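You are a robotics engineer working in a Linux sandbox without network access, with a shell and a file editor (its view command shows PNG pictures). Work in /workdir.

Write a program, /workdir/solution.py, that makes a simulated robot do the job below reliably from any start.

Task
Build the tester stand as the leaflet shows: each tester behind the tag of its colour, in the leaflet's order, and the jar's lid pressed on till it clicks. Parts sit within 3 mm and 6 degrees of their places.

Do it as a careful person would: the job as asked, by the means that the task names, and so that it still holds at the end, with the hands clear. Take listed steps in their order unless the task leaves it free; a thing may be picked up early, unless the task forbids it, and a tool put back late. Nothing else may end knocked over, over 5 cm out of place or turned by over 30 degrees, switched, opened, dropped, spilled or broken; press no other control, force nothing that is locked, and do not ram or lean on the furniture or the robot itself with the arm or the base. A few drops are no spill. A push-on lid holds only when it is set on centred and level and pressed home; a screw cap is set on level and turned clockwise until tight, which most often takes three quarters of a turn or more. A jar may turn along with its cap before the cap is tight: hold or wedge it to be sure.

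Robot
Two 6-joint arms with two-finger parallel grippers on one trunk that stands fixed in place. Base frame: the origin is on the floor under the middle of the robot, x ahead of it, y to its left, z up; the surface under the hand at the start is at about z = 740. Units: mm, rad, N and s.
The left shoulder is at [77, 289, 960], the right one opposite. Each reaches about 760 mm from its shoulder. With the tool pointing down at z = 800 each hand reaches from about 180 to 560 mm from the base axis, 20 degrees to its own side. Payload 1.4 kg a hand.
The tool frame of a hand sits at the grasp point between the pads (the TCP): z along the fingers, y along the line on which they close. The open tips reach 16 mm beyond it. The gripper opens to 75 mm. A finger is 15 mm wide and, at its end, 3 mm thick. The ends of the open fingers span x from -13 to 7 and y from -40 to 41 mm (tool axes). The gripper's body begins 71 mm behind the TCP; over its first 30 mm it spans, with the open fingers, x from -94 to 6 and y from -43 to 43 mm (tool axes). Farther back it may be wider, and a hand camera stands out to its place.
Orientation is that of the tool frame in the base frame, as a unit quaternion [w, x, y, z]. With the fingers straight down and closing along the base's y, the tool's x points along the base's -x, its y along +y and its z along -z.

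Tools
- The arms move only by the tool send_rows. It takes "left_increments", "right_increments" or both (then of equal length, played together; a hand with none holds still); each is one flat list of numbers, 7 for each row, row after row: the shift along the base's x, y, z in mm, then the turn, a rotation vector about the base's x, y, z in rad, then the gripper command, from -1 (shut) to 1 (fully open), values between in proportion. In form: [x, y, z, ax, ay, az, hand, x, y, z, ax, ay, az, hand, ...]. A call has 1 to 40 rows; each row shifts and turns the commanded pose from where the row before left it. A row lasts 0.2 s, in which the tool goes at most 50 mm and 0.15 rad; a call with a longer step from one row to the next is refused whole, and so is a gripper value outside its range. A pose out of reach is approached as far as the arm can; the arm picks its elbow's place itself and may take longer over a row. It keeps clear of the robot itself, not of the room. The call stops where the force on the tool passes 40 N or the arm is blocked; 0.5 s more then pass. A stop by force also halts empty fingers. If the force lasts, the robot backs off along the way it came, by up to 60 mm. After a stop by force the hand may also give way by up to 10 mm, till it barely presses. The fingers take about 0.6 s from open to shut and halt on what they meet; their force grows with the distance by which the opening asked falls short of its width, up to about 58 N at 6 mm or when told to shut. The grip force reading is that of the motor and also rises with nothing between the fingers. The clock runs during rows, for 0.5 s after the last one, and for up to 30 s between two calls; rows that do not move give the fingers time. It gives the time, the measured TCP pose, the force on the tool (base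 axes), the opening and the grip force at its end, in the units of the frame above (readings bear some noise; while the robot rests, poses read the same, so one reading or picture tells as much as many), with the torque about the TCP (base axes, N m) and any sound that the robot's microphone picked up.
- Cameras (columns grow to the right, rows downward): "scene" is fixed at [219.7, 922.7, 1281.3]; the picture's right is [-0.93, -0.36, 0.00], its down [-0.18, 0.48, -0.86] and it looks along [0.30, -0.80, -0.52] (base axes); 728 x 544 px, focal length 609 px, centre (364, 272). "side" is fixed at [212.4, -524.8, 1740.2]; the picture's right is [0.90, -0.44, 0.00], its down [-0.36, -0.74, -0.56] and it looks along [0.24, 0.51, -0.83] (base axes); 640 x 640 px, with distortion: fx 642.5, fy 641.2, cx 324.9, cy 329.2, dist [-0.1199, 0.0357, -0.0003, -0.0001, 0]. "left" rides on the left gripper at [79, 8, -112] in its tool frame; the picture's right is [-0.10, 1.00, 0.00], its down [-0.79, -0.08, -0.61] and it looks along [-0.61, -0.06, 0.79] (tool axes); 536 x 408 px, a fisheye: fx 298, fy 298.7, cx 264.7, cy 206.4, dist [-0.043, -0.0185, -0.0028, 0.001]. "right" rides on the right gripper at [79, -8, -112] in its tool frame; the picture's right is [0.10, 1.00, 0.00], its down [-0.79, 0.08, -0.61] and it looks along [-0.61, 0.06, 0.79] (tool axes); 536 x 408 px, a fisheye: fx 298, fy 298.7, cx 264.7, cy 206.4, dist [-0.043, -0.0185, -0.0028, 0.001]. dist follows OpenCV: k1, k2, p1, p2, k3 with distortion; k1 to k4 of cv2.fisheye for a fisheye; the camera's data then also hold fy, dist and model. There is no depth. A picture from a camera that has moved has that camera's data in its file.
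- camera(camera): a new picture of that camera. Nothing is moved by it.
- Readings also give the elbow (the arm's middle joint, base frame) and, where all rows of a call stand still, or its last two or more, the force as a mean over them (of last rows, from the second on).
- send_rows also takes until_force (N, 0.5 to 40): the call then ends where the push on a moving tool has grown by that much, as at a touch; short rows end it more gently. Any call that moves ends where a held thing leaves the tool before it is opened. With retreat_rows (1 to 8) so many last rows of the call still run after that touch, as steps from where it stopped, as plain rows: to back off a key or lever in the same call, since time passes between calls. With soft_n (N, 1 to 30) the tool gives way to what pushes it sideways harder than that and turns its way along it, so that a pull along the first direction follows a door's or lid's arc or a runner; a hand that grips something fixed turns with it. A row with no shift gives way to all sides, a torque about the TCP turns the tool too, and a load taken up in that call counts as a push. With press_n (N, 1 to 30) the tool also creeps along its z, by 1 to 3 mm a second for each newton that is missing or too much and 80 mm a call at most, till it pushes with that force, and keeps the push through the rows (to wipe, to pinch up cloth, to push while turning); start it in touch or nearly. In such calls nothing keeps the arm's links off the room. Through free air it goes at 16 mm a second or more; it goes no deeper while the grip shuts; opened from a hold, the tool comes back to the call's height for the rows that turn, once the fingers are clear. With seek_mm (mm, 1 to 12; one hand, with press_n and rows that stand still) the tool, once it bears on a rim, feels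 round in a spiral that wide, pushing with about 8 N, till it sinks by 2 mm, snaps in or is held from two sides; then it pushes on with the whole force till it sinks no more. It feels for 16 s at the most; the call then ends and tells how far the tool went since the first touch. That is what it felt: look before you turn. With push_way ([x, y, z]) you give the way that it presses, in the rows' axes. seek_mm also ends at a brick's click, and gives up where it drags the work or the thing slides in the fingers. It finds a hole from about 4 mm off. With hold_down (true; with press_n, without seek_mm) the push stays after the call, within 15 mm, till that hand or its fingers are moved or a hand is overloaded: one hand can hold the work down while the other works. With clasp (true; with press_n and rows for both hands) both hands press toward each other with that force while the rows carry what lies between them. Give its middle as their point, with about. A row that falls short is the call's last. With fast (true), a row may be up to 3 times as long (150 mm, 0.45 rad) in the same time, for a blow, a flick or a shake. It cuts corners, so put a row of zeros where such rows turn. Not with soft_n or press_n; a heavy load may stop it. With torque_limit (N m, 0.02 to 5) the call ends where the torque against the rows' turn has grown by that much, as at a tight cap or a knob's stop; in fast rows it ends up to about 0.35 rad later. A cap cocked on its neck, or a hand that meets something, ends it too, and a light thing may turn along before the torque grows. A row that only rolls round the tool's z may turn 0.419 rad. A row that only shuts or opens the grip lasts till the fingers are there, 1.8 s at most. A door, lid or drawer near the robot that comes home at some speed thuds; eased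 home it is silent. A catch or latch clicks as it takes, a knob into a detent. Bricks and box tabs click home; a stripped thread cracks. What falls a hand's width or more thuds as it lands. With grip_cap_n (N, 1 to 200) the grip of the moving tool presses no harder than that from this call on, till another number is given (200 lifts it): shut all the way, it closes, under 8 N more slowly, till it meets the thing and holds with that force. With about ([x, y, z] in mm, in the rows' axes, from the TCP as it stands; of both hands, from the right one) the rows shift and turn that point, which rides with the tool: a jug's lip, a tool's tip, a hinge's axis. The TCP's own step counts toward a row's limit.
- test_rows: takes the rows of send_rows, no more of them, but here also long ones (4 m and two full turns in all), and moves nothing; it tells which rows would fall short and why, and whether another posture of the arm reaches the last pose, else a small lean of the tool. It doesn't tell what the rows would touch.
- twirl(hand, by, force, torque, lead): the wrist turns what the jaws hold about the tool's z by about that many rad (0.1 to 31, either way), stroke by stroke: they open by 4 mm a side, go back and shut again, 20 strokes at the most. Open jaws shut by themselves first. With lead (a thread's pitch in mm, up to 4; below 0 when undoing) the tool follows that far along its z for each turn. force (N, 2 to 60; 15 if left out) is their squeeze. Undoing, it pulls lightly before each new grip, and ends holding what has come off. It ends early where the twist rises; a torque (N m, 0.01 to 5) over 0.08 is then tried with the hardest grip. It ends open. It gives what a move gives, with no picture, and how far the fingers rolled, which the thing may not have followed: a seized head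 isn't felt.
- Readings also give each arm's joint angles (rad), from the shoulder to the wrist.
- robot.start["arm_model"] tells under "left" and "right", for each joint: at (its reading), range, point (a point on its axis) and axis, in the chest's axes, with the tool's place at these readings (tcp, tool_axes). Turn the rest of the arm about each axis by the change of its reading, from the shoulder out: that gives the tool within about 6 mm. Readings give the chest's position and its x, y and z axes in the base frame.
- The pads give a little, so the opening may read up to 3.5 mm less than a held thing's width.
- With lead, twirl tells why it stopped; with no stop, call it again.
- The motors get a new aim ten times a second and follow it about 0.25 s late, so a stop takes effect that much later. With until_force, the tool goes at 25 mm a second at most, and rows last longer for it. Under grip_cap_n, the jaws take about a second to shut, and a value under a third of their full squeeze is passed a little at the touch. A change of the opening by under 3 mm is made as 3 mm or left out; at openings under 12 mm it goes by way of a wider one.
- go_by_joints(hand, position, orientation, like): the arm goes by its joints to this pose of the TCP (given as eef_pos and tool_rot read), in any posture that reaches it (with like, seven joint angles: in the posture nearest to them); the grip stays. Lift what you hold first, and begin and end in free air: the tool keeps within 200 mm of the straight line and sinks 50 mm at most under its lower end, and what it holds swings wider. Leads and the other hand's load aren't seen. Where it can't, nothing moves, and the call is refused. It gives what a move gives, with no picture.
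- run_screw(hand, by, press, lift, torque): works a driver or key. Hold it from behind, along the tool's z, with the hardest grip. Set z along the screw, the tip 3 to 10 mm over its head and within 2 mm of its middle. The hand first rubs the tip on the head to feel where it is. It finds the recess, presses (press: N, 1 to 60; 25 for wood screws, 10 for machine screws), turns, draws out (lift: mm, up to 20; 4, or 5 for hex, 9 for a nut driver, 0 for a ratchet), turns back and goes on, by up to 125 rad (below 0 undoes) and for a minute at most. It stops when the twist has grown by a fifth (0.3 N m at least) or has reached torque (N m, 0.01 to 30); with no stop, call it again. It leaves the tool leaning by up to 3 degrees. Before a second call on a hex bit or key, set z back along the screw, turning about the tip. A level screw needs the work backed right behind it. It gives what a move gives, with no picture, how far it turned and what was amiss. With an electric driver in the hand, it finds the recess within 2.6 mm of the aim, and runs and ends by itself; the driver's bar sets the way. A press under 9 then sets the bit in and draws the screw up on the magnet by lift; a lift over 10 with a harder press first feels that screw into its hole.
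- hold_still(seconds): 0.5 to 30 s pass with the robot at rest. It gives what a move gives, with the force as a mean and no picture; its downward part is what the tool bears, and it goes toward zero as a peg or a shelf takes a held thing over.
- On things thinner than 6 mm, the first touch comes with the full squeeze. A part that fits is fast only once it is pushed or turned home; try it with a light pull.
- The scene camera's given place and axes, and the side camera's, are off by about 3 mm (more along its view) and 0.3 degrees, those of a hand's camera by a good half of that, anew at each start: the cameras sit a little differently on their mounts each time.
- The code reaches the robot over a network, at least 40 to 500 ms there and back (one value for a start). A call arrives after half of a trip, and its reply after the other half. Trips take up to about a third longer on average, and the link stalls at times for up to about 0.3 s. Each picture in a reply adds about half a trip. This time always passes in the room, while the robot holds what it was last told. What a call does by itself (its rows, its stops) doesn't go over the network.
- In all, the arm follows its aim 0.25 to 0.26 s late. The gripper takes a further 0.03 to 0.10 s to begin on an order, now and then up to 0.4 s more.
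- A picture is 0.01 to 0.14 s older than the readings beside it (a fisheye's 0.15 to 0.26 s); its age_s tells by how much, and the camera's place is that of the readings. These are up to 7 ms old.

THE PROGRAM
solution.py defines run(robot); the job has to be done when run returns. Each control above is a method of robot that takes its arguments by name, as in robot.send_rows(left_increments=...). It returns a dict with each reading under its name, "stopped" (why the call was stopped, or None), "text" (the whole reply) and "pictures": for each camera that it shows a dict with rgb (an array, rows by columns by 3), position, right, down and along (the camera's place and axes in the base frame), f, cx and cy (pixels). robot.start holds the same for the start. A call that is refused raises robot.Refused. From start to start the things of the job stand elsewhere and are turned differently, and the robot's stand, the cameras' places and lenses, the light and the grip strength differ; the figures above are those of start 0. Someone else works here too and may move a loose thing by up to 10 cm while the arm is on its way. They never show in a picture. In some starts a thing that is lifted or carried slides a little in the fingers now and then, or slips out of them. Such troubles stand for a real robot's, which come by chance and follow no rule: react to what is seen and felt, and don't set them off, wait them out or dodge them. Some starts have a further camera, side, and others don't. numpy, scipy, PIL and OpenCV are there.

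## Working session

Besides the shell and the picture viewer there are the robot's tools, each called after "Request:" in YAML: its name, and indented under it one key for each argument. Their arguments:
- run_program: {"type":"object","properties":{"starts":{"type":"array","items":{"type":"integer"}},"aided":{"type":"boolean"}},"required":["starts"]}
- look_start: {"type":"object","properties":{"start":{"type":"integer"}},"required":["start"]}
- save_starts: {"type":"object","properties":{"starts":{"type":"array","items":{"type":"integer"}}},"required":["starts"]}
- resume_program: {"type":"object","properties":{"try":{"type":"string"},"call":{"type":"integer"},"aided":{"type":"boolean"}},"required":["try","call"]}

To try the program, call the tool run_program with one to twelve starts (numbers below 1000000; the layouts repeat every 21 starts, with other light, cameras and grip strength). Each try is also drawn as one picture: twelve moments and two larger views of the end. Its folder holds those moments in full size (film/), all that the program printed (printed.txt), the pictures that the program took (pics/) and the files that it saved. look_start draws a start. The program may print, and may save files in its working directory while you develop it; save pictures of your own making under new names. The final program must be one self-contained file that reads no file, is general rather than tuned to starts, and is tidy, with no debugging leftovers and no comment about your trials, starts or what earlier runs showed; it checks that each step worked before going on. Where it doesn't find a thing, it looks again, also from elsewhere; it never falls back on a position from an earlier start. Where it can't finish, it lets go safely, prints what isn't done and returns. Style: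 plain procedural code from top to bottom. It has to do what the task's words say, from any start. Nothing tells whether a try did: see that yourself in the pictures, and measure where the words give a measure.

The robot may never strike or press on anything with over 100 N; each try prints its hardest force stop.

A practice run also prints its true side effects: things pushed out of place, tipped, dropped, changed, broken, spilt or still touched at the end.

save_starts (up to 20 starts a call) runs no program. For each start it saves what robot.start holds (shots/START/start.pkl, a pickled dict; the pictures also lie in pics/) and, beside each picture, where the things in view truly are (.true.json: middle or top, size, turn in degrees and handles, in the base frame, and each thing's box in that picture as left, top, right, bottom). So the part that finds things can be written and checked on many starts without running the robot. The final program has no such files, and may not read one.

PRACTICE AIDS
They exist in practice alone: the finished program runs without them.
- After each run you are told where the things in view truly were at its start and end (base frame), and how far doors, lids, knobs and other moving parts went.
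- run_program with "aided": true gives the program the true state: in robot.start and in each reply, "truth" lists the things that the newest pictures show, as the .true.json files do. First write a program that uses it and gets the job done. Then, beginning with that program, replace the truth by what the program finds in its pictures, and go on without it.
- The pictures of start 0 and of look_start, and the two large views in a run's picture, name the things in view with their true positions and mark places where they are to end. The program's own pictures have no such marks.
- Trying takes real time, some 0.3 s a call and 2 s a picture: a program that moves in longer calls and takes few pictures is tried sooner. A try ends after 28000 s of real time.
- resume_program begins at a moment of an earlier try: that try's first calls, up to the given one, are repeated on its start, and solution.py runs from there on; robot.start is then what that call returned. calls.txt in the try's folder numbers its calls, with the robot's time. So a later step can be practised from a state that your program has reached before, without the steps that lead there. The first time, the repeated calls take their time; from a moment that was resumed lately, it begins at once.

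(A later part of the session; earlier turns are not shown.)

```bash
cd /workdir && cat src/p3_sight.py
```

```text
# ------------------------------------------------------------------ filter
# Each node hangs on a parent (None is the room) and has six error states: a
# small shift and turn in its own frame, or, for a hand, its joints' errors.

BELIEF = {'cov': np.zeros((0, 0))}


def spread(x, y, z, about_x, about_y, about_z):
    return np.diag(np.r_[x, y, z, np.radians([about_x, about_y, about_z])] ** 2)


def on_surface(mm, degrees):
    return spread(mm, mm, 0.1, 0.03, 0.03, degrees)


def put(name, parent, T, cov, socket=False):
    """Sets a node anew, with no memory of what was known of it."""
    if name not in NODES:
        start = len(BELIEF['cov'])
        kind = name if name in SHAPES else name.split()[0]
        NODES[name] = dict(states=slice(start, start + 6), shape=SHAPES.get(kind), lost=False, seen=True)
        BELIEF['cov'] = np.pad(BELIEF['cov'], (0, 6))
    NODES[name].update(parent=parent, T=T, socket=socket)
    states = NODES[name]['states']
    BELIEF['cov'][states], BELIEF['cov'][:, states] = 0, 0
    loosen(name, cov)


def loosen(name, cov):
    states = NODES[name]['states']
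    BELIEF['cov'][states, states] += cov


def joints(hand):
    """The true joint angles, as far as they are known."""
    return ARM[hand]['read'] + NODES[hand]['T']


def where(name):
    if name is None:
        return np.eye(4)
    if name in HANDS:
        return chain(name, joints(name))[0]
    return where(NODES[name]['parent']) @ NODES[name]['T']


def lineage(name):
    return [] if name is None else [name] + lineage(NODES[name]['parent'])


def leverage(name):
    """The node's twist in the room for each error state."""
    A = np.zeros((6, len(BELIEF['cov'])))
    for link in lineage(name):
        if link in HANDS:
            A[:, NODES[link]['states']] = jacobian(link, joints(link), np.zeros(3))[1]
            link = 'mount ' + link
        A[:, NODES[link]['states']] = twist(where(link))
    return A


def hang(name, parent):
    """Gives a node a new parent and leaves it where it is."""
    W, F = where(name), np.eye(len(BELIEF['cov']))
    F[NODES[name]['states']] = np.linalg.solve(twist(W), leverage(name) - leverage(parent))
    BELIEF['cov'] = F @ BELIEF['cov'] @ F.T
    NODES[name].update(parent=parent, T=inv(where(parent)) @ W)


def correct(errors):
    for name, node in NODES.items():
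        e = errors[node['states']]
        node['T'] = node['T'] + e if name in HANDS else node['T'] @ pose(e[:3], rot(e[3:]))


def constrain(H, wanted, sigma):
    """A Kalman update: H times the errors is measured as wanted."""
    cov = BELIEF['cov']
    gain = np.linalg.solve(H @ cov @ H.T + np.diag(np.square(sigma)), H @ cov).T
    correct(gain @ wanted)
    cov = cov - gain @ H @ cov
    BELIEF['cov'] = (cov + cov.T) / 2


def drift(hand):
    """The joints' errors change as the arm moves."""
    arm = ARM[hand]
    moved, arm['looked'] = abs(arm['read'] - arm['looked']), arm['read']
    moved[1:4] += 0.3 * norm(moved[1:4])
    change = np.minimum(0.022 * moved, (0.007, 0.009, 0.015, 0.012, 0.01, 0.01))
    loosen(hand, np.diag(np.minimum(moved, 0.0025) ** 2 + change ** 2 + 1e-8))


def remember():
    return BELIEF['cov'].copy(), {name: dict(node) for name, node in NODES.items()}


def restore(memory):
    BELIEF['cov'] = memory[0].copy()
    for name, node in memory[1].items():
        NODES[name].update(node)


def things():
    return [name for name, node in NODES.items()
            if node['shape'] and not any(NODES[link]['lost'] for link in lineage(name))]


def scenery():
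    """Shapes and poses of all things and of both hands, by name."""
    items = {name: (NODES[name]['shape'], where(name)) for name in things()}
    for hand in HANDS:
        T, half = where(hand), ARM[hand]['opening'] / 2
        items[hand + ' +'] = SHAPES['finger +'], T @ shift(y=half)
        items[hand + ' -'] = SHAPES['finger -'], T @ shift(y=-half)
        items[hand + ' palm'] = SHAPES['palm'], T
    return items


# ------------------------------------------------------------------- sight

def log_colour(colour):
    return np.log(colour + 10.0)


def subset(samples, keep):
    return {key: value[keep] for key, value in samples.items()}


def inside(pic, pixels, border=4):
    size = np.array(pic['rgb'].shape[1::-1])
    ok = ((pixels > border) & (pixels < size - 1 - border)).all(-1)
    return ok & (norm(pixels - size / 2) < 275) if pic.get('model') == 'fisheye' else ok


def edge_samples(pic, names, items, spacing=3.0):
    """Points on the edges that the picture should show, with their contrast.

    Along a faint outline the light decides which side is the brighter one.
    """
    C, keys, rows = where(pic['node']), list(items), []
    eye, to_camera, models = C[:3, 3], inv(C), list(items.values())
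    for name in names:
        form, W = items[name]
        local, r = form['points'].copy(), form['outline']
        toward = (apply(inv(W), eye) - local) * [1, 1, 0]
        lean = np.minimum(abs(r) / (norm(toward) + 1e-9), 1)
        local += ((abs(r) * lean)[:, None] * unit(toward)
                  + (r * np.sqrt(1 - lean ** 2))[:, None] * np.cross(UP, unit(toward)))
        P = apply(W, local)
        Pc = apply(to_camera, P)
        pixel = project(pic, Pc)
        along = project(pic, Pc + form['tangents'] @ (to_camera @ W)[:3, :3].T) - pixel
        ok = (inside(pic, pixel) | ('wide' in pic)) & (Pc[:, 2] > 0.45 * norm(Pc)) & (norm(along) * norm(Pc) > 0.24 * pic['f'])
        ok &= np.diff(np.floor(np.cumsum(2 * norm(along)) / spacing), prepend=-1) > 0
        k = keys.index(name)
        rows.append((np.full(ok.sum(), k), 1000 * k + form['edge'][ok], P[ok], pixel[ok],
                     unit(along[ok])[:, ::-1] * [-1, 1]))
    s = dict(zip(('item', 'edge', 'point', 'pixel', 'normal'), map(np.concatenate, zip(*rows))))
    s['range'] = norm(s['point'] - eye)
    s = subset(s, cast(models, eye, unit(s['point'] - eye))[0] > s['range'] - 0.6)
    beside = s['pixel'][:, None] + np.array([-2.5, -0.4, 0.4, 2.5])[:, None] * s['normal'][:, None]
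    depth, colour, item = cast(models, eye, sight_line(pic, beside.reshape(-1, 2)) @ C[:3, :3].T)
    depth, colour, item = depth.reshape(-1, 4), log_colour(colour).reshape(-1, 4, 3), item.reshape(-1, 4)
    step, own = colour[:, 2] - colour[:, 1], item == s['item'][:, None]
    outline = (abs(depth[:, 1] - depth[:, 2]) > 5) | (item[:, 1] != item[:, 2])
    s['faint'] = outline & (norm(step) < 0.6)
    s['contrast'] = np.where(s['faint'], 0.6, norm(step))
    s['hue'], s['level'] = unit(step), np.exp(colour[:, 1:3].mean(1))
    clean = norm(colour[:, 3] - colour[:, 0] - step) < 0.35 * s['contrast']
    s['shading'] = (np.ptp(step, axis=1) < 0.15) & own[:, 1:3].all(1) & (s['contrast'] < 1.3) & ~s['faint']
    s['sure'] = (np.where(clean, 1, 0.25) * np.where(s['shading'], 0.25, 1) * np.where(s['faint'], 0.6, 1)
                 * np.clip(s['contrast'] / 0.6, 0, 1))
    s['name'] = np.array(keys)[s['item']]
    covered = ((depth < s['range'][:, None] - 6) & ~own).any(1)
    return subset(s, (s['contrast'] > 0.22) & ~covered)


def colours_at(pic, blur, pixels):
    if blur not in pic:
        pic[blur] = cv2.GaussianBlur(pic['rgb'].astype(np.float32), (0, 0), blur)
    flat = pixels.reshape(-1, 2).astype(np.float32)
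    grid = np.pad(flat, ((0, 256 - len(flat) % 256), (0, 0))).reshape(-1, 256, 2)
    values = cv2.remap(pic[blur], grid, None, cv2.INTER_LINEAR, borderMode=cv2.BORDER_REPLICATE)
    return values.reshape(-1, 3)[:len(flat)].reshape(*pixels.shape[:-1], 3)


def find_edges(pic, s, reach):
    """For each sample, the offset (pixels) to the best fitting edge and its quality."""
    offsets = np.arange(-reach - 1.5, reach + 1.51, 0.5)
    across = s['pixel'][:, None] + offsets[:, None] * s['normal'][:, None]
    along = (s['normal'][:, ::-1] * [1, -1])[:, None]
    profile = sum(colours_at(pic, 0.7, across + a * along) for a in (-1.2, 0, 1.2)) / 3
    rise = (profile[:, 4:] - profile[:, :-4]) / s['level'][:, None]
    change, offsets = log_colour(profile[:, 4:]) - log_colour(profile[:, :-4]), offsets[2:-2]
    slope, match = (np.where(s['faint'][:, None], norm(v), np.einsum('nsc,nc->ns', v, s['hue'])) for v in (rise, change))
    quality = np.clip(match / (0.3 * s['contrast'][:, None]), 0, 1.3)
    quality *= (match > 0.5 * norm(change)) & (match > 0.05 + 0.05 * s['faint'][:, None])
    peak = (slope[:, 1:-1] >= slope[:, :-2]) & (slope[:, 1:-1] > slope[:, 2:])
    score = quality[:, 1:-1] * peak * np.exp(-0.5 * (offsets[1:-1] / reach) ** 2)
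    row, best = np.arange(len(score)), score.argmax(1) + 1
    a, b, c = slope[row, best - 1], slope[row, best], slope[row, best + 1]
    offset = offsets[best] + 0.25 * (a - c) / np.minimum(a - 2 * b + c, -1e-9)
    found = score.max(1) > 0.1
    return np.where(found, offset, 0), np.where(found, np.minimum(quality[row, best], 1), 0)


def edge_scores(pic, s, pixels, blur):
    """How well the samples fit (up to 1) when moved to each set of pixels."""
    change = (log_colour(colours_at(pic, blur, pixels + s['normal'] * blur))
              - log_colour(colours_at(pic, blur, pixels - s['normal'] * blur)))
    size = norm(change)
    match = np.where(s['faint'], np.minimum(size - 0.05, 0.17), 1.5 * np.einsum('znc,nc->zn', change, s['hue']) - 0.5 * size)
    return np.clip(match / (0.35 * s['contrast']), -0.3, 1) @ s['sure'] / s['sure'].sum()


def pixel_leverage(pic, s, root):
    """How the samples' pixels move with z, where the errors are root times z."""
    C, own = where(pic['node']), leverage(pic['node'])
    Pc = apply(inv(C), s['point'])
    J = np.stack([project(pic, Pc + 0.1 * C[k, :3]) - s['pixel'] for k in range(3)], -1) * 10
    J = np.concatenate([J, np.cross(s['point'][:, None], J)], -1)
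    B = np.zeros((len(J), 2, root.shape[1]))
    for name in np.unique(s['name']):
        node, mine = name if name in NODES else name.split()[0], s['name'] == name
        B[mine] = J[mine] @ ((leverage(node) - own) @ root)
    return B


def sweep(pic, s, root):
    """A coarse random search over the errors that move the edges most."""
    s = subset(s, RNG.permutation(len(s['item']))[:250])
    B = pixel_leverage(pic, s, root)
    _, size, ways = np.linalg.svd(B.reshape(-1, B.shape[2]) / np.sqrt(len(B)), full_matrices=False)
    ways, size = ways[size > 0.7], size[size > 0.7]
    if not len(size):
        return np.zeros(B.shape[2])
    B, best, width, blur = B @ ways.T, np.zeros((1, len(size))), 1.3 * size, 4.0
    while width.max() > 0.4:
        blur = min(blur, max(1.0, 2 ** np.round(np.log2(width.max() / 3))))
        tries = best[RNG.integers(len(best), size=400)] + RNG.normal(size=(400, len(size))) * width / size
        tries = np.vstack([best, tries])
        score = edge_scores(pic, s, s['pixel'] + np.einsum('nak,zk->zna', B, tries), blur)
        best = tries[np.argsort(0.006 * (tries ** 2).sum(1) - score)[:10]]
        width = np.minimum(width, 0.55 * width.max())
    return best[0] @ ways


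def fit(pic, names, enough=0.5):
    """Fits the named things to a picture and returns the share of edges that agree.

    The filter is left as it was unless that share is enough.
    """
    memory, size = remember(), len(BELIEF['cov'])
    root, z = np.linalg.cholesky(BELIEF['cov'] + 1e-11 * np.eye(size)), np.zeros(size)
    for reach in (0, 3, 2, 1.5):
        s = edge_samples(pic, names, scenery(), 2.0 if len(names) == 1 else 3.0)
        if s['sure'].sum() < 10:
            restore(memory)
            return UNSEEN
        if not reach:
            move = sweep(pic, s, root)
        else:
            offset, quality = find_edges(pic, s, reach)
            H = np.einsum('na,nak->nk', s['normal'], pixel_leverage(pic, s, root))
            _, edge, count = np.unique(s['edge'], return_inverse=True, return_counts=True)
            item = np.unique(s['item'], return_inverse=True)[1]
            trust = np.array([TRUST.get(name.split()[-1], 1.0) for name in s['name']])
            shared = 0.15 ** 2 + (0.15 * pic['f'] / s['range']) ** 2
            base = quality * trust * s['sure'] / (0.4 ** 2 + count[edge] * shared)
            telling = s['sure'] * np.where((s['faint'] | s['shading']) & (quality == 0), 0.4, 1)
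            move = np.zeros(size)
            for again in range(4):
                error = offset - H @ move
                good = (quality > 0) & (abs(error) < np.maximum(1.2, np.where(s['name'] == 'cup', 2, 1) * pic['f'] / s['range']))
                weight = base / (1 + (error / (0.3 * reach)) ** 2)
                if again or reach < 3:
                    agreeing = np.bincount(item, good * telling) / np.bincount(item, telling)
                    weight *= np.clip(5 * agreeing - 1.5, 0.01, 1)[item]
                normal = np.eye(size) + H.T * weight @ H
                move = np.linalg.solve(normal, H.T * weight @ offset - z)
        z += move
        correct(root @ move)
    share = np.average(good, weights=telling)
    if share < enough:
        restore(memory)
    else:
        cov = root @ np.linalg.solve(normal, root.T)
        BELIEF['cov'] = (cov + cov.T) / 2
    return share


UNSEEN, SHIFTS = -1.0, (0, 2, 6)
TRUST = {'+': 0.1, '-': 0.1, 'tray': 0.3, 'jar': 0.4}


def snap(camera):
    """A new picture; one from a hand that is still creeping is taken again."""
    for _ in range(4):
        pic = dict(ROBOT['link'].camera(camera=camera)['pictures'][camera], node='camera ' + camera)
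        if camera not in HANDS:
            break
        arm = ARM[camera]
        before, arm['pose'] = arm['pose'], camera_pose(pic) @ inv(arm['bracket'])
        arm['read'] = solve(camera, offset(camera) @ arm['pose'], arm['read'], arm['stops'])[0]
        if apart(before, arm['pose'])[0] < 1.2:
            break
    for hand in HANDS:
        drift(hand)
    return pic


def family(name):
    return [member for member in things() if name in lineage(member)]


def freedom(name, mm):
    """How a thing may have shifted unseen: between the fingers, in its socket or on its floor."""
    if NODES[name]['parent'] in HANDS:
        A = twist(inv(NODES[name]['T']))
        return A @ spread(mm, mm / 3, mm, mm / 2, 2 * mm, mm / 2) @ A.T
    if NODES[name]['socket']:
        return spread(mm / 3, mm / 3, mm / 3, mm, mm, mm / 3)
    return on_surface(mm, mm)


def fit_shifted(pic, name, shifts):
    """Fits a thing, giving it more freedom (mm) only where that fits clearly better."""
    memory, best = remember(), (2 * UNSEEN, None)
    for mm in shifts:
        restore(memory)
        loosen(name, freedom(name, mm))
        share = fit(pic, family(name))
        if not mm or share > max(best[0] + 0.13, 0.68):
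            best = share, remember()
        if not UNSEEN < best[0] < 0.82:
            break
    restore(best[1])
    return best[0]


def look(camera, wanted=None, shifts=(0,)):
    """Takes a picture and fits the known things to it, largest group first, then the wanted one."""
    pic, items, shares = snap(camera), scenery(), {}
    for name in things():
        loosen(name, spread(0.03, 0.03, 0.003, 0.001, 0.001, 0.02))
    groups = {root: [name for name in family(root) if name != wanted] for root in things()
              if NODES[root]['parent'] is None and root != wanted}
    sizes = {root: edge_samples(pic, names, items)['sure'].sum() for root, names in groups.items()}
    roots = [root for root in sorted(sizes, key=sizes.get, reverse=True) if sizes[root] > 15]
    for enough in (0.6, 0.5):
        shares = {root: fit(pic, groups[root], enough) for root in roots}
        if not shares or max(shares.values()) > enough or camera not in HANDS:
            break
        loosen(camera, np.eye(6) * 0.012 ** 2)
    pic['astray'] = [root for root in roots if UNSEEN < shares[root] < 0.4 and sizes[root] > 50]
    pic['share'] = shares
    if wanted:
        shares[wanted] = fit_shifted(pic, wanted, shifts)
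    return pic
```

```bash
cd /workdir && cat src/p4_arm.py
```

```text
# --------------------------------------------------------------- clearance
# For this the arm is a cloud of balls: rows of x, y, z and radius.

def finger_balls():
    balls = []
    for z in (13.5, 9, 4, -2, -9, -17, -27, -38, -50):
        inner, outer, back = (np.interp(z, FINGER[:, 0], FINGER[:, k]) for k in (1, 2, 3))
        r = (outer - inner) / 2
        count = 2 + int((6.5 - back - 2 * r) / max(5, 1.5 * r))
        balls += [(x, inner + r, z, r) for x in np.linspace(back + r, 6.5 - r, count)]
    return np.array(balls + [(x, 14, -62, 11) for x in range(-84, 0, 16)])


FINGER_BALLS = finger_balls()
BODY_BALLS = np.array([(x, y, -78, 16) for x in (-79, -55, -32, -9) for y in (-29, -10, 10, 29)]
                      + [(-45, 0, z, 40) for z in (-112, -140, -170)])
CAMERA_BALLS = np.array([(x, 8, -135 + x / 7, 7) for x in range(0, 75, 12)] + [(87, 8, -119, 17)])
FURNITURE = [(shape([box((-300, 178), span(500), (855, 922), 'dark'),
                     box((-300, 110), span(500), (700, 855), 'dark')]), np.eye(4)),
             (shape([box((0, 200), span(330), (0, 330), 'paper')]), shift(720, 120, TABLE) @ turn(y=28))]
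UNKNOWN = shape([box((300, 900), span(700), (TABLE, 915), 'table')]), np.eye(4)


def held(hand):
    return next((name for name in things() if NODES[name]['parent'] == hand), None)


def arm_balls(hand, q, opening=None, load=True):
    T, _, points = chain(hand, q)
    finger = FINGER_BALLS + [0, (ARM[hand]['opening'] if opening is None else opening) / 2, 0, 0]
    mirror = np.array([1, -1, 1, 1])
    balls = [finger, finger * mirror, BODY_BALLS, CAMERA_BALLS * (1 if hand == 'left' else mirror)]
    if load and held(hand):
        node = NODES[held(hand)]
        balls.append(np.insert(apply(node['T'], node['shape']['skin']), 3, 1.0, axis=1))
    balls = np.vstack(balls)
    balls[:, :3] = apply(T, balls[:, :3])
    links = np.vstack([np.linspace(points[1], points[2], 6)[2:], np.linspace(points[2], points[3], 7), points[4]])
    return np.vstack([balls, np.insert(links, 3, 46.0, axis=1)])


def obstacles(*but):
    """What the arms keep clear of; while a tall thing isn't found, that is the whole table."""
    unknown = [UNKNOWN] * any(NODES[name]['lost'] for name in ('plinth', *STOCK))
    return FURNITURE + unknown + [(NODES[name]['shape'], where(name)) for name in things()
                                  if name not in but and lineage(name)[-1] not in HANDS]


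def gap(balls, items, most=50.0):
    """The least room between the balls and the items or the table."""
    centres, radii = balls[:, :3], balls[:, 3]
    least = min(most, (centres[:, 2] - radii).min() - TABLE)
    for form, W in items:
        local = (centres - W[:3, 3]) @ W[:3, :3]
        near = norm(local - np.clip(local, form['low'], form['high'])) - radii < least
        for solid in form['solids'] if near.any() else []:
            least = min(least, (distance(solid, local[near]) - radii[near]).min())
    return least


def ball_gap(a, b):
    squares = (a[:, :3] ** 2).sum(1)[:, None] + (b[:, :3] ** 2).sum(1) - 2 * a[:, :3] @ b[:, :3].T
    return (np.sqrt(np.maximum(squares, 0)) - a[:, 3:] - b[:, 3]).min()


def other(hand):
    return HANDS[1 - HANDS.index(hand)]


def room_along(hand, path):
    items, rest = obstacles(), arm_balls(other(hand), joints(other(hand)))
    clouds = [arm_balls(hand, q) for q in path]
    return np.array([min(gap(balls, items, 30), ball_gap(balls, rest) - 15) for balls in clouds])


# ------------------------------------------------------------------ motion

STIFFNESS = np.array([80, 80, 80, 10, 10, 10]) * 1000.0
WEIGHT = dict(side=0.9, step=0.9, board=0.6, tester=0.5, cup=0.8, jar=0.6)


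class Trouble(Exception):
    """A step that did not work."""


def take_readings(reply):
    ROBOT['reply'] = reply
    if any(sound in str(reply.get('heard')) for sound in ('snap', 'click')):
        ROBOT['clicked'] = True
    for hand, arm in ARM.items():
        w, *v = reply[hand + '_tool_rot']
        arm['pose'] = pose(reply[hand + '_eef_pos'], rot(2 * np.arctan2(norm(v), w) * unit(v)))
        angles = np.array(reply[hand + '_joint angles'])[JOINTS]
        arm['read'] = solve(hand, offset(hand) @ arm['pose'], angles, arm['stops'])[0]
        arm['opening'] = reply[hand + '_opening']


def connect(robot):
    """Sets up the arms and the cameras from the first readings."""
    start = robot.start
    ROBOT.update(link=robot, fixed=[camera for camera in start['pictures'] if camera not in HANDS])
    chest = pose(start['chest position'], np.array(start['chest axes']).T)
    for hand in HANDS:
        model = start['arm_model'][hand]
        u, _, v = np.linalg.svd(np.array(model['tool_axes']).T)
        ARM[hand] = dict(
            chest=chest, tool=pose(model['tcp'], u @ v), base=apply(chest, model['point'][0]),
            axis=unit(np.array(model['axis'])[JOINTS]), point=np.array(model['point'])[JOINTS],
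            at=np.array(model['at'])[JOINTS], range=np.array(model['range'])[JOINTS].T,
            sag=np.zeros(6), lag=np.array([4.5, 15.5, 6, 7, 9, 6]) / 1000, grip=1.0)
        ARM[hand]['stops'] = ARM[hand]['range'] + [[-0.2], [0.2]]
        put('mount ' + hand, None, chest, spread(12, 12, 12, 0.01, 0.01, 0.01))
        put(hand, None, np.zeros(6), np.diag(np.radians([1.2, 0.7, 0.7, 3, 3, 3]) ** 2))
    take_readings(start)
    for hand, arm in ARM.items():
        arm.update(command=arm['pose'], looked=arm['read'])
        constrain((twist(shift(*-arm['pose'][:3, 3])) @ leverage(hand))[:3], np.zeros(3), [6, 6, 6])
    for camera, pic in start['pictures'].items():
        if camera in HANDS:
            ARM[camera]['bracket'] = inv(ARM[camera]['pose']) @ camera_pose(pic)
            put('camera ' + camera, camera, ARM[camera]['bracket'], spread(2, 2, 2, 0.25, 0.25, 0.25))
            fit(dict(pic, node='camera ' + camera), [camera + ' +', camera + ' -'])
        else:
            put('camera ' + camera, None, camera_pose(pic), spread(3, 3, 5, 0.35, 0.35, 0.35))


def check_hold(hand):
    """Notes when what the hand held has slipped out."""
    arm, name = ARM[hand], held(hand)
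    if name and arm['opening'] < 0.8 * arm['hold'] - 0.5:
        W = where(name)
        put(name, None, shift(*W[:2, 3], TABLE) @ turn(z=yaw_of(W)), on_surface(1, 1))
        NODES[name]['lost'] = True
        raise Trouble(f'the {name} slipped out of the fingers')


def send(hand, commands, grips=None, **options):
    """Plays joint commands, one to a row. Returns whether all of them ran."""
    arm, rows = ARM[hand], []
    low, high = arm['range'] + [[0.02, 0.02, 0.4, 0.02, 0.02, 0.02], [-0.02] * 6]
    for q, grip in zip(commands, grips or itertools.repeat(arm['grip'])):
        A, B = arm['command'], inv(offset(hand)) @ chain(hand, np.clip(q, low, high))[0]
        step = np.r_[B[:3, 3] - A[:3, 3], rotvec(B[:3, :3] @ A[:3, :3].T)]
        count = 1 + int(max(norm(step[:3]) / 49, norm(step[3:]) / 0.148))
        rows += [[*(step / count).tolist(), float(grip)]] * count
        arm.update(command=B, grip=grip)
    for first in range(0, len(rows), 40):
        reply = ROBOT['link'].send_rows(**{hand + '_increments': sum(rows[first:first + 40], [])}, **options)
        take_readings(reply)
        halted = reply['stopped'] or 'short' in reply['text']
        if halted:
            arm['command'] = arm['pose']
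        check_hold(hand)
        if halted:
            return False
    return True


def spring(hand, q, force, point=None):
    """The command's offset that makes the tool push with a force at a point."""
    return jacobian(hand, q, point)[1][:3].T @ force / STIFFNESS


def bearing_load(hand, q):
    name = held(hand)
    if not name:
        return 0.0
    node = NODES[name]
    middle = apply(chain(hand, q)[0] @ node['T'], (node['shape']['low'] + node['shape']['high']) / 2)
    return spring(hand, q, WEIGHT.get(name.split()[0], 0.0) * UP, middle)


def drive(hand, path, offsets=None):
    """Follows true joint angles. In free air (no offsets) it learns the joints' lag."""
    arm, commands = ARM[hand], []
    way, mark = np.zeros(6), joints(hand)
    for k, q in enumerate(path):
        moves = abs(q - mark) > 0.0012
        way, mark = np.where(moves, np.sign(q - mark), way), np.where(moves, q, mark)
        commands.append(q - NODES[hand]['T'] + arm['sag'] + arm['lag'] * way + bearing_load(hand, q)
                        + (0 if offsets is None else offsets[k]))
    done = send(hand, commands)
    if done and offsets is None:
        short = np.clip(path[-1] - joints(hand), -0.02, 0.02) * abs(way)
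        arm['sag'] += 0.3 * short
        arm['lag'] = np.clip(arm['lag'] + 0.06 * short * way, 0.002, 0.03)
    return done


def eased(count):
    return (1 - np.cos(np.pi * np.arange(1, count + 1) / count)) / 2


def joint_path(hand, poses):
    path = [joints(hand)]
    for T in poses:
        path.append(solve(hand, T, path[-1])[0])
    return path[1:]


def glide(hand, goal, step=12.0):
    """Moves the tool along a straight line."""
    start = where(hand)
    mm, degrees = apart(start, goal)
    count = 1 + int(max(mm / step, degrees / 4))
    return drive(hand, joint_path(hand, [blend(start, goal, f) for f in eased(count)]))


def settle(hand, goal, within=1.0, tries=3):
    for _ in range(tries):
        mm, degrees = apart(where(hand), nearest(hand, goal))
        if mm < within and degrees < 0.7 * within:
            break
        glide(hand, goal)


def joint_leg(hand, a, b, speed=1.0):
    ends = [chain(hand, a + f * (b - a))[0] for f in (0, 0.5, 1)]
    mm, degrees = np.add(apart(*ends[:2]), apart(*ends[1:]))
    return [a + f * (b - a) for f in eased(2 + int(max(mm / 28, degrees / 5) / speed))]


def raised(hand, q, height, draw):
    """The posture q lifted to a height, and drawn in by draw or as far as that needs."""
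    T = chain(hand, q)[0]
    inward = unit((ARM[hand]['base'] - T[:3, 3]) * [1, 1, 0])
    for back in draw + np.array([0, 20, 50, 100]):
        lifted, miss = solve(hand, pose(max(0, height - T[2, 3]) * UP + back * inward) @ T, q)
        if miss < 1 and slack(hand, lifted) > 0:
            break
    return lifted


def travel(hand, goal):
    """Goes to a pose, over whatever is in the way."""
    start, (end, miss) = joints(hand), solve(hand, goal)
    if miss > 45:
        raise Trouble('a pose is out of reach')
    ends = np.array([where(hand)[:3, 3], goal[:3, 3]])
    routes = []
    for rise, draw in itertools.product((0, 40, 80, 130, 180, 240, 300), (0, 120)):
        stops = [start, *(raised(hand, q, ends[:, 2].min() + rise, draw) for q in (start, end)), end]
        legs = [(a, b) for a, b in zip(stops, stops[1:]) if abs(a - b).max() > 0.003] or [(start, end)]
        path = [start] + [q for a, b in legs for q in joint_leg(hand, a, b)]
        room, at = room_along(hand, path), np.array([chain(hand, q)[0][:3, 3] for q in path])
        needed = np.minimum(28, (room[[0, -1]] - 4 + 0.15 * norm(at[:, None] - ends)).min(1))
        routes.append(((room - needed).min(), path[1:]))
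        if routes[-1][0] >= 0:
            break
    margin, path = max(routes, key=lambda route: route[0])
    if margin < -16:
        raise Trouble('there is no free way')
    if not drive(hand, path) and apart(where(hand), goal)[0] > 40:
        raise Trouble('the arm was stopped on its way')


def set_fingers(hand, opening, **options):
    """Takes the strain off the arm, then moves the fingers."""
    arm = ARM[hand]
    rest = arm['read'] + arm['sag']
    grip = min(1.0, opening / 37.5 - 1)
    send(hand, [rest] * 3, [arm['grip'], grip, grip], **options)
```

```bash
cd /workdir && cat src/p5_find.py src/p6_plan.py
```

```text
# ---------------------------------------------------------- finding things

STOCK = {
    'left tray': {'side 1': (-55, 45, 90), 'side 2': (-55, 88, 90), 'board': (0, 0, 0)},
    'right tray': {
        'tester purple': (-70, 0, 0), 'tester red': (0, 0, 0), 'tester green': (70, 0, 0),
        'tester orange': (-70, 60, 0), 'tester yellow': (0, 60, 0), 'tester blue': (70, 60, 0),
        'tag red': (-70, -114, 0), 'tag green': (0, -114, 0), 'tag orange': (70, -114, 0),
        'tag yellow': (-70, -154, 0), 'tag purple': (0, -154, 0), 'tag blue': (70, -154, 0)}}
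SOCKET_FLOOR, TRAY_FLOOR = 8.0, 6.0
ROUND = ('tester', 'cup', 'jar', 'lid')


def kind_of(name):
    return name.split()[0]


def declare_things():
    """Makes a node for each thing; none of them is found yet."""
    for name in ('right tray', 'left tray', 'plinth', 'jar', 'lid', 'cup', 'step 1', 'step 2'):
        put(name, None, shift(z=TABLE), on_surface(1, 1))
        NODES[name].update(lost=True, seen=False)
    for tray, parts in STOCK.items():
        for name, (x, y, yaw) in parts.items():
            put(name, tray, shift(x, y, SOCKET_FLOOR) @ turn(z=yaw), spread(0.4, 0.4, 0.2, 0.3, 0.3, 0.3), True)


def over(name, points, margin=0.0):
    """Which points of the table lie under a thing."""
    local, form = apply(inv(where(name)), np.c_[points, np.full(len(points), TABLE)]), NODES[name]['shape']
    return ((local > form['low'] - margin) & (local < form['high'] + margin))[:, :2].all(1)


def floor_under(points, name):
    """What a thing would stand on at these points: a tray, the table (None), or 'taken'."""
    floors = np.full(len(points), None)
    for tray in STOCK:
        if tray in things() and tray != name:
            floors[over(tray, points)] = 'taken' if name in ('plinth', *STOCK) else tray
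    for thing in things():
        if thing not in STOCK and name not in lineage(thing) and lineage(thing)[-1] not in HANDS:
            floors[over(thing, points, 10)] = 'taken'
    return floors


def height_of(floor):
    return TABLE + TRAY_FLOOR * (floor in STOCK)


def alone(name, floor):
    """The scenery with nothing but a thing on its floor."""
    return {key: (NODES[key]['shape'], where(key)) for key in family(name) + [floor] * bool(floor)}


def guesses(pic, name, centre, reach, postures):
    """Likely poses of a thing within a box, best first, by a coarse match of its edges."""
    form, C = NODES[name]['shape'], where(pic['node'])
    step = np.clip(norm(form['high'] - form['low']) / 28, 3.5, 9)
    grid = np.stack(np.meshgrid(*(np.arange(c - r, c + r + 1, step) for c, r in zip(centre, reach))), -1).reshape(-1, 2)
    floors, rays = floor_under(grid, name), np.c_[grid, np.full(len(grid), TABLE + form['high'][2] / 2 + 6)] - C[:3, 3]
    shown = inside(pic, project(pic, rays @ C[:3, :3]), -30) & (unit(rays) @ C[:3, 2] > 0.4) & (floors != 'taken')
    if kind_of(name) in ROUND:
        shown &= cast(scenery().values(), C[:3, 3], unit(rays))[0] > norm(rays) - 20
    tiles = (grid - grid[0]) // (0.4 * np.median(norm(rays))) @ [1, 100] + 0.5 * floors.astype(bool)
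    memory, found = remember(), []
    for tile in np.unique(tiles[shown]):
        mine = shown & (tiles == tile)
        floor = floors[mine][0]
        spots = np.c_[grid[mine], np.full(mine.sum(), height_of(floor))]
        middle = spots[norm(spots - spots.mean(0)).argmin()]
        blur = float(np.clip(round(0.7 * step * pic['f'] / norm(middle - C[:3, 3])), 1.5, 7))
        for posture in postures:
            NODES[name].update(parent=None, T=pose(middle) @ posture, lost=False)
            s = edge_samples(dict(pic, wide=True), family(name), alone(name, floor), 4.0)
            if len(s['item']) < 8:
                continue
            s = subset(s, np.argsort(-s['sure'] * RNG.random(len(s['sure'])))[:90])
            points = (apply(inv(C), s['point']) + ((spots - middle) @ C[:3, :3])[:, None]).astype(np.float32)
            pixels = project(pic, points)
            score = edge_scores(pic, s, pixels, blur) * inside(pic, pixels).mean(1)
            found += [(score[k], pose(spots[k]) @ posture) for k in np.argsort(-score)[:12] if score[k] > 0.25]
    restore(memory)
    best = []
    for _, W in sorted(found, key=lambda guess: -guess[0]):
        if len(best) < 6 and all(max(apart(W, V)[0] / (3 * step), apart(W, V)[1] / 20) > 1 for V in best):
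            best.append(W)
    return best


def standing(name, yaws=(-180, 180)):
    step = 360 if kind_of(name) in ROUND else 5
    return [turn(z=yaw) for yaw in np.arange(*yaws, step)]


def try_guess(pic, name, W):
    """Fits a lost thing from a guess. Returns how well it is seen there, and the filter's state."""
    memory, share = remember(), 0.0
    rise = W[2, 3] - height_of(floor_under(W[None, :2, 3], name)[0])
    for _ in range(2):
        restore(memory)
        floor, flat = floor_under(W[None, :2, 3], name)[0], np.kron(np.eye(2), W[:3, :3].T)
        if floor == 'taken':
            return 0.0, memory
        W = pose((*W[:2, 3], height_of(floor) + rise), W[:3, :3])
        put(name, floor, inv(where(floor)) @ W, flat @ on_surface(6, 4) @ flat.T)
        NODES[name].update(lost=False, seen=True)
        share, W = fit(pic, family(name), 0.3), where(name)
        if share < 0.3:
            break
    shown = len(edge_samples(pic, family(name), scenery())['item'])
    whole = len(edge_samples(dict(pic, wide=True), family(name), alone(name, floor))['item'])
    state = remember()
    restore(memory)
    log('   guess', name, six(W)[[0, 1, 5]].round(), round(share, 2), shown, whole)
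    return share * min(1, shown / max(0.65 * whole, 25)), state


def turn_if_reversed(pic, name):
    """A step or the plinth looks nearly the same when turned round; this keeps the better way."""
    if kind_of(name) not in ('plinth', 'step'):
        return False
    ahead, reverse = (try_guess(pic, name, where(name) @ turn(z=yaw)) for yaw in (0, 180))
    if reverse[0] > max(ahead[0], 0.6):
        restore(reverse[1])
    return reverse[0] > max(ahead[0], 0.6)


def search(pic, name, centre, reach, postures):
    """Looks for a lost thing in one picture and returns whether it was found."""
    best = 0.0, None
    for W in [where(name)] * NODES[name]['seen'] + guesses(pic, name, centre, reach, postures):
        if best[0] < 0.88:
            best = max(best, try_guess(pic, name, W), key=lambda outcome: outcome[0])
    if best[0] > 0.78:
        restore(best[1])
        turn_if_reversed(pic, name)
    return best[0] > 0.78


def hunting_ground(name):
    """The middle and the half size of the part of the table where a thing is looked for first."""
    if NODES[name]['seen']:
        return where(name)[:2, 3], np.array([125.0, 125.0])
    if name in ('cup', 'jar', 'lid'):
        return where('left tray' if name == 'cup' else 'right tray')[:2, 3], np.array([150.0, 150.0])
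    x, y, *reach = {'right tray': (590, -220, 100, 170), 'left tray': (560, 420, 100, 170),
                    'plinth': (500, 100, 130, 180)}.get(name, (420, 380, 190, 200))
    return np.array([x, y], float), np.array(reach, float)


def find(name):
    """Looks for a lost thing with the fixed cameras, and with a hand's from several places."""
    centre, reach = hunting_ground(name)
    postures = standing(name, (-120, -59) if name in STOCK else (-180, 180))
    views = [(0, 0), *ROBOT['fixed'], (-0.7, -0.4), (0.3, 0.7), (0.3, -0.7), (-0.7, 0.7)]
    if kind_of(name) not in ROUND:
        views.sort(key=lambda view: view not in ROBOT['fixed'])
    for count, view in enumerate(views):
        camera = view
        if view not in ROBOT['fixed']:
            spot = np.r_[centre + view * reach, TABLE + 15]
            camera = min(HANDS, key=lambda hand: norm(spot - ARM[hand]['base']) + 1000 * bool(held(hand)))
            watch(camera, spot + list(itertools.product((-90, 0, 90), (-90, 0, 90), [0])),
                  stay=-1 if any(view) else 0.03, slant=1.2)
        if search(look(camera), name, centre, reach + 100 * (count > 2), postures):
            return


def find_lost(*needed):
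    """Finds these things and what they stand on, where they are lost."""
    for name in [link for name in needed for link in lineage(name)[::-1]]:
        if NODES[name]['lost']:
            find(name)
        if NODES[name]['lost']:
            raise Trouble(f'the {name} cannot be found')


def expect(camera, name):
    """Looks at a thing; if it, or what it stands on, is not where it was, that counts as lost."""
    pic, root = look(camera, name, SHIFTS), lineage(name)[-1]
    if UNSEEN < pic['share'][name] < 0.5:
        NODES[root if root in pic['astray'] else name]['lost'] = True
        raise Trouble(f'the {name} is not where it was')
    return pic


# ------------------------------------------------------- places and grasps

SLOT_FLOOR, WELL_FLOOR, TAG_FLOOR, TESTER_FLOOR = 8.0, 11.0, 7.0, 4.0


def build_order():
    """The leaflet's steps: the part, the hand, what it goes into and its place there."""
    jobs = [('side 1', 'left', 'plinth', shift(95, 28, SLOT_FLOOR)),
            ('side 2', 'left', 'plinth', shift(-95, 28, SLOT_FLOOR)),
            ('step 1', 'left', 'plinth', shift(0, -7, SLOT_FLOOR + 42)),
            ('step 2', 'left', 'plinth', shift(0, 43, SLOT_FLOOR + 76)),
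            ('board', 'left', 'plinth', shift(0, 78, SLOT_FLOOR + 127))]
    for kind, y, z in (('tag', -16.2, TAG_FLOOR), ('tester', 7, TESTER_FLOOR)):
        jobs += [(f'{kind} {colour}', 'right', f'step {2 - k // 3}', shift(58 * (k % 3 - 1), y, z))
                 for k, colour in enumerate(COLOURS)]
    return jobs + [('cup', 'left', 'plinth', shift(-84, -65, WELL_FLOOR)),
                   ('jar', 'right', 'plinth', shift(84, -65, WELL_FLOOR)),
                   ('lid', 'right', 'jar', shift(z=36))]


BASES = {name: base for name, _, base, _ in build_order()}
PLACES = {name: place for name, _, _, place in build_order()}
FRAME = ('side 1', 'side 2', 'step 1', 'step 2', 'board')
WIDTH = dict(side=20, step=48, board=4, tag=36, tester=18, cup=40, jar=40, lid=42)


# How each kind of part enters its seat: the corner that leads, the tilt about
# x and y that puts it lowest, how far from the rim it is aimed, the depth.
ENTRY = dict(
    side=((4, 60), (-3, 6), (-3, -3.5), 20 - SLOT_FLOOR),
    step=((95, 0), (0, 3), (0, 0), 14),
    board=((0, -2), (8, 0), (0, 3.5), 28),
    tag=((18, 1.5), (-12, 5), (-3.5, -3.5), 16 - TAG_FLOOR),
    tester=((0, -12.4), (10, 0), (0, 4.5), 16 - TESTER_FLOOR),
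    cup=((20, 0), (0, 6), (-5, 0), 20 - WELL_FLOOR),
    jar=((0, 20), (-6, 0), (0, -5), 20 - WELL_FLOOR),
    lid=((0, 20), (-6, 0), (0, 4), 6))


def frame_lean():
    """By how much (rad) the sides lean along the plinth."""
    return np.mean([rotvec(NODES[name]['T'][:3, :3])[1] for name in FRAME[:2]])


def sway(name):
    """How far (mm) a part of the frame moves along the plinth as the sides lean by one rad."""
    return PLACES[name][2, 3] - SLOT_FLOOR if name in FRAME else 0.0


def frame_play(name):
    return 0.08 * sway(name)


def seat_of(name):
    """Where a part goes, with the things that carry it as they stand."""
    return where(BASES[name]) @ shift(x=sway(name) and sway(name) * frame_lean()) @ PLACES[name]


def entry_pose(name, height, tilted=1.0, inside=1.0):
    """The part on its way in, with its leading corner at a height over the seat's floor."""
    corner, tilt, inset, _ = ENTRY[kind_of(name)]
    return (seat_of(name) @ shift(*np.add(corner, np.multiply(inset, inside)), height)
            @ turn(*np.multiply(tilt, tilted)) @ shift(*np.negative(corner)))


def ideal_seat(name):
    return where(name) if name == 'plinth' else ideal_seat(BASES[name]) @ PLACES[name]


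def grasps(kind):
    """Tool poses in a part's frame, each with a cost."""
    if kind == 'side':
        return [(shift(0, 50, z) @ pointing(heading, tilt), abs(z - 108) / 10 + abs(tilt - 30) / 10)
                for heading in (0, 180) for z in (108, 122, 136) for tilt in range(20, 71, 10)]
    if kind == 'step':
        return [(turn(z=heading) @ shift(x, 0, 19) @ pointing(0, tilt), abs(x) / 10 + abs(tilt - 15) / 10)
                for heading in (0, 180) for x in (-20, 0) for tilt in (-10, 0, 15, 25, 35)]
    if kind == 'board':
        return [(turn(z=heading) @ shift(x, 0, 48) @ pointing(0, tilt), abs(x) / 15 + abs(tilt - 10) / 10)
                for heading in (0, 180) for x in (0, 20, 40, 60) for tilt in (0, 4, 8, 13, 20)]
    if kind == 'tag':
        return [(shift(z=28) @ pointing(heading, tilt), abs(tilt - 20) / 10)
                for heading in (90, -90) for tilt in (0, 10, 20, 30, 40, 50)]
    if kind == 'tester':
        return [(shift(z=min(71, 76 - tilt / 6)) @ pointing(0, tilt), abs(tilt - 25) / 10) for tilt in range(0, 51, 10)]
    height, best = dict(cup=(52, 20), jar=(32, 15), lid=(18.5, 0))[kind]
    return [(shift(z=height) @ pointing(0, tilt), abs(tilt - best) / 10) for tilt in (0, 10, 20, 25, 30, 40, 50)]


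def backed_off(T, mm):
    """A tool pose drawn back, half along the fingers and half upward."""
    return pose(mm * unit(UP - T[:3, 2])) @ T


def merit(hand, T, opening, items):
    """How comfortably the hand reaches a pose: below zero, it does not."""
    heading = np.degrees(np.arctan2(-T[0, 1], T[1, 1]))
    off = abs(wrap(heading - bearing(hand, T[:3, 3])))
    if off > 125:
        return -100.0
    q, miss = solve(hand, T)
    if miss > 22:
        return -30 - miss
    (back, back_miss), (lifted, lift_miss) = solve(hand, backed_off(T, 30), q), solve(hand, shift(z=25) @ T, q)
    free = min(slack(hand, posture) for posture in (q, back, lifted))
    balls = np.vstack([arm_balls(hand, posture, opening, False) for posture in (q, back)])
    tips = (balls[:, :3] - T[:3, 3]) @ T[:3, 2] > -5
    room = min(gap(balls[~tips], items, 14) - 3, 3 * gap(balls[tips], items, 4))
    strain = 0.7 * miss + 0.1 * (back_miss + lift_miss) + 8 * max(0, 0.9 - back[2], 0.9 - q[2]) + off / 100
    return min(room, 60 * free, 10) + 2 * min(room, 0) - strain


def best_turn(hand, name, poses, grasp):
    """The merit of holding a part at some poses with a grasp, and the turn that a round one gets for it."""
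    kind, items, best = kind_of(name), obstacles(name), (-1000.0, 0.0)
    ahead = bearing(hand, poses[0][:3, 3]) - yaw_of(poses[0] @ grasp @ turn(y=180))
    for spin in ahead + np.arange(-120, 121, 12) if kind in ROUND else [0.0]:
        worst = 100.0
        for W in poses:
            if worst > best[0]:
                worst = min(worst, merit(hand, W @ turn(z=spin) @ grasp, WIDTH[kind] + 9, items))
        best = max(best, (worst, spin))
    return best


def placing(hand, name, grasp):
    return best_turn(hand, name, [seat_of(name), entry_pose(name, min(12, ENTRY[kind_of(name)][3]))], grasp)


def choose_grasp(hand, name):
    """A grasp with which a part can be both picked and placed."""
    options = []
    for grasp, cost in grasps(kind_of(name)):
        at_pick, spin = best_turn(hand, name, [where(name)], grasp)
        at_place = placing(hand, name, grasp)[0] if at_pick > -30 else -50
        options.append((min(at_pick, at_place) + 0.2 * max(at_pick, at_place) - cost, turn(z=spin) @ grasp, at_pick, at_place))
    return max(options, key=lambda option: option[0])
```

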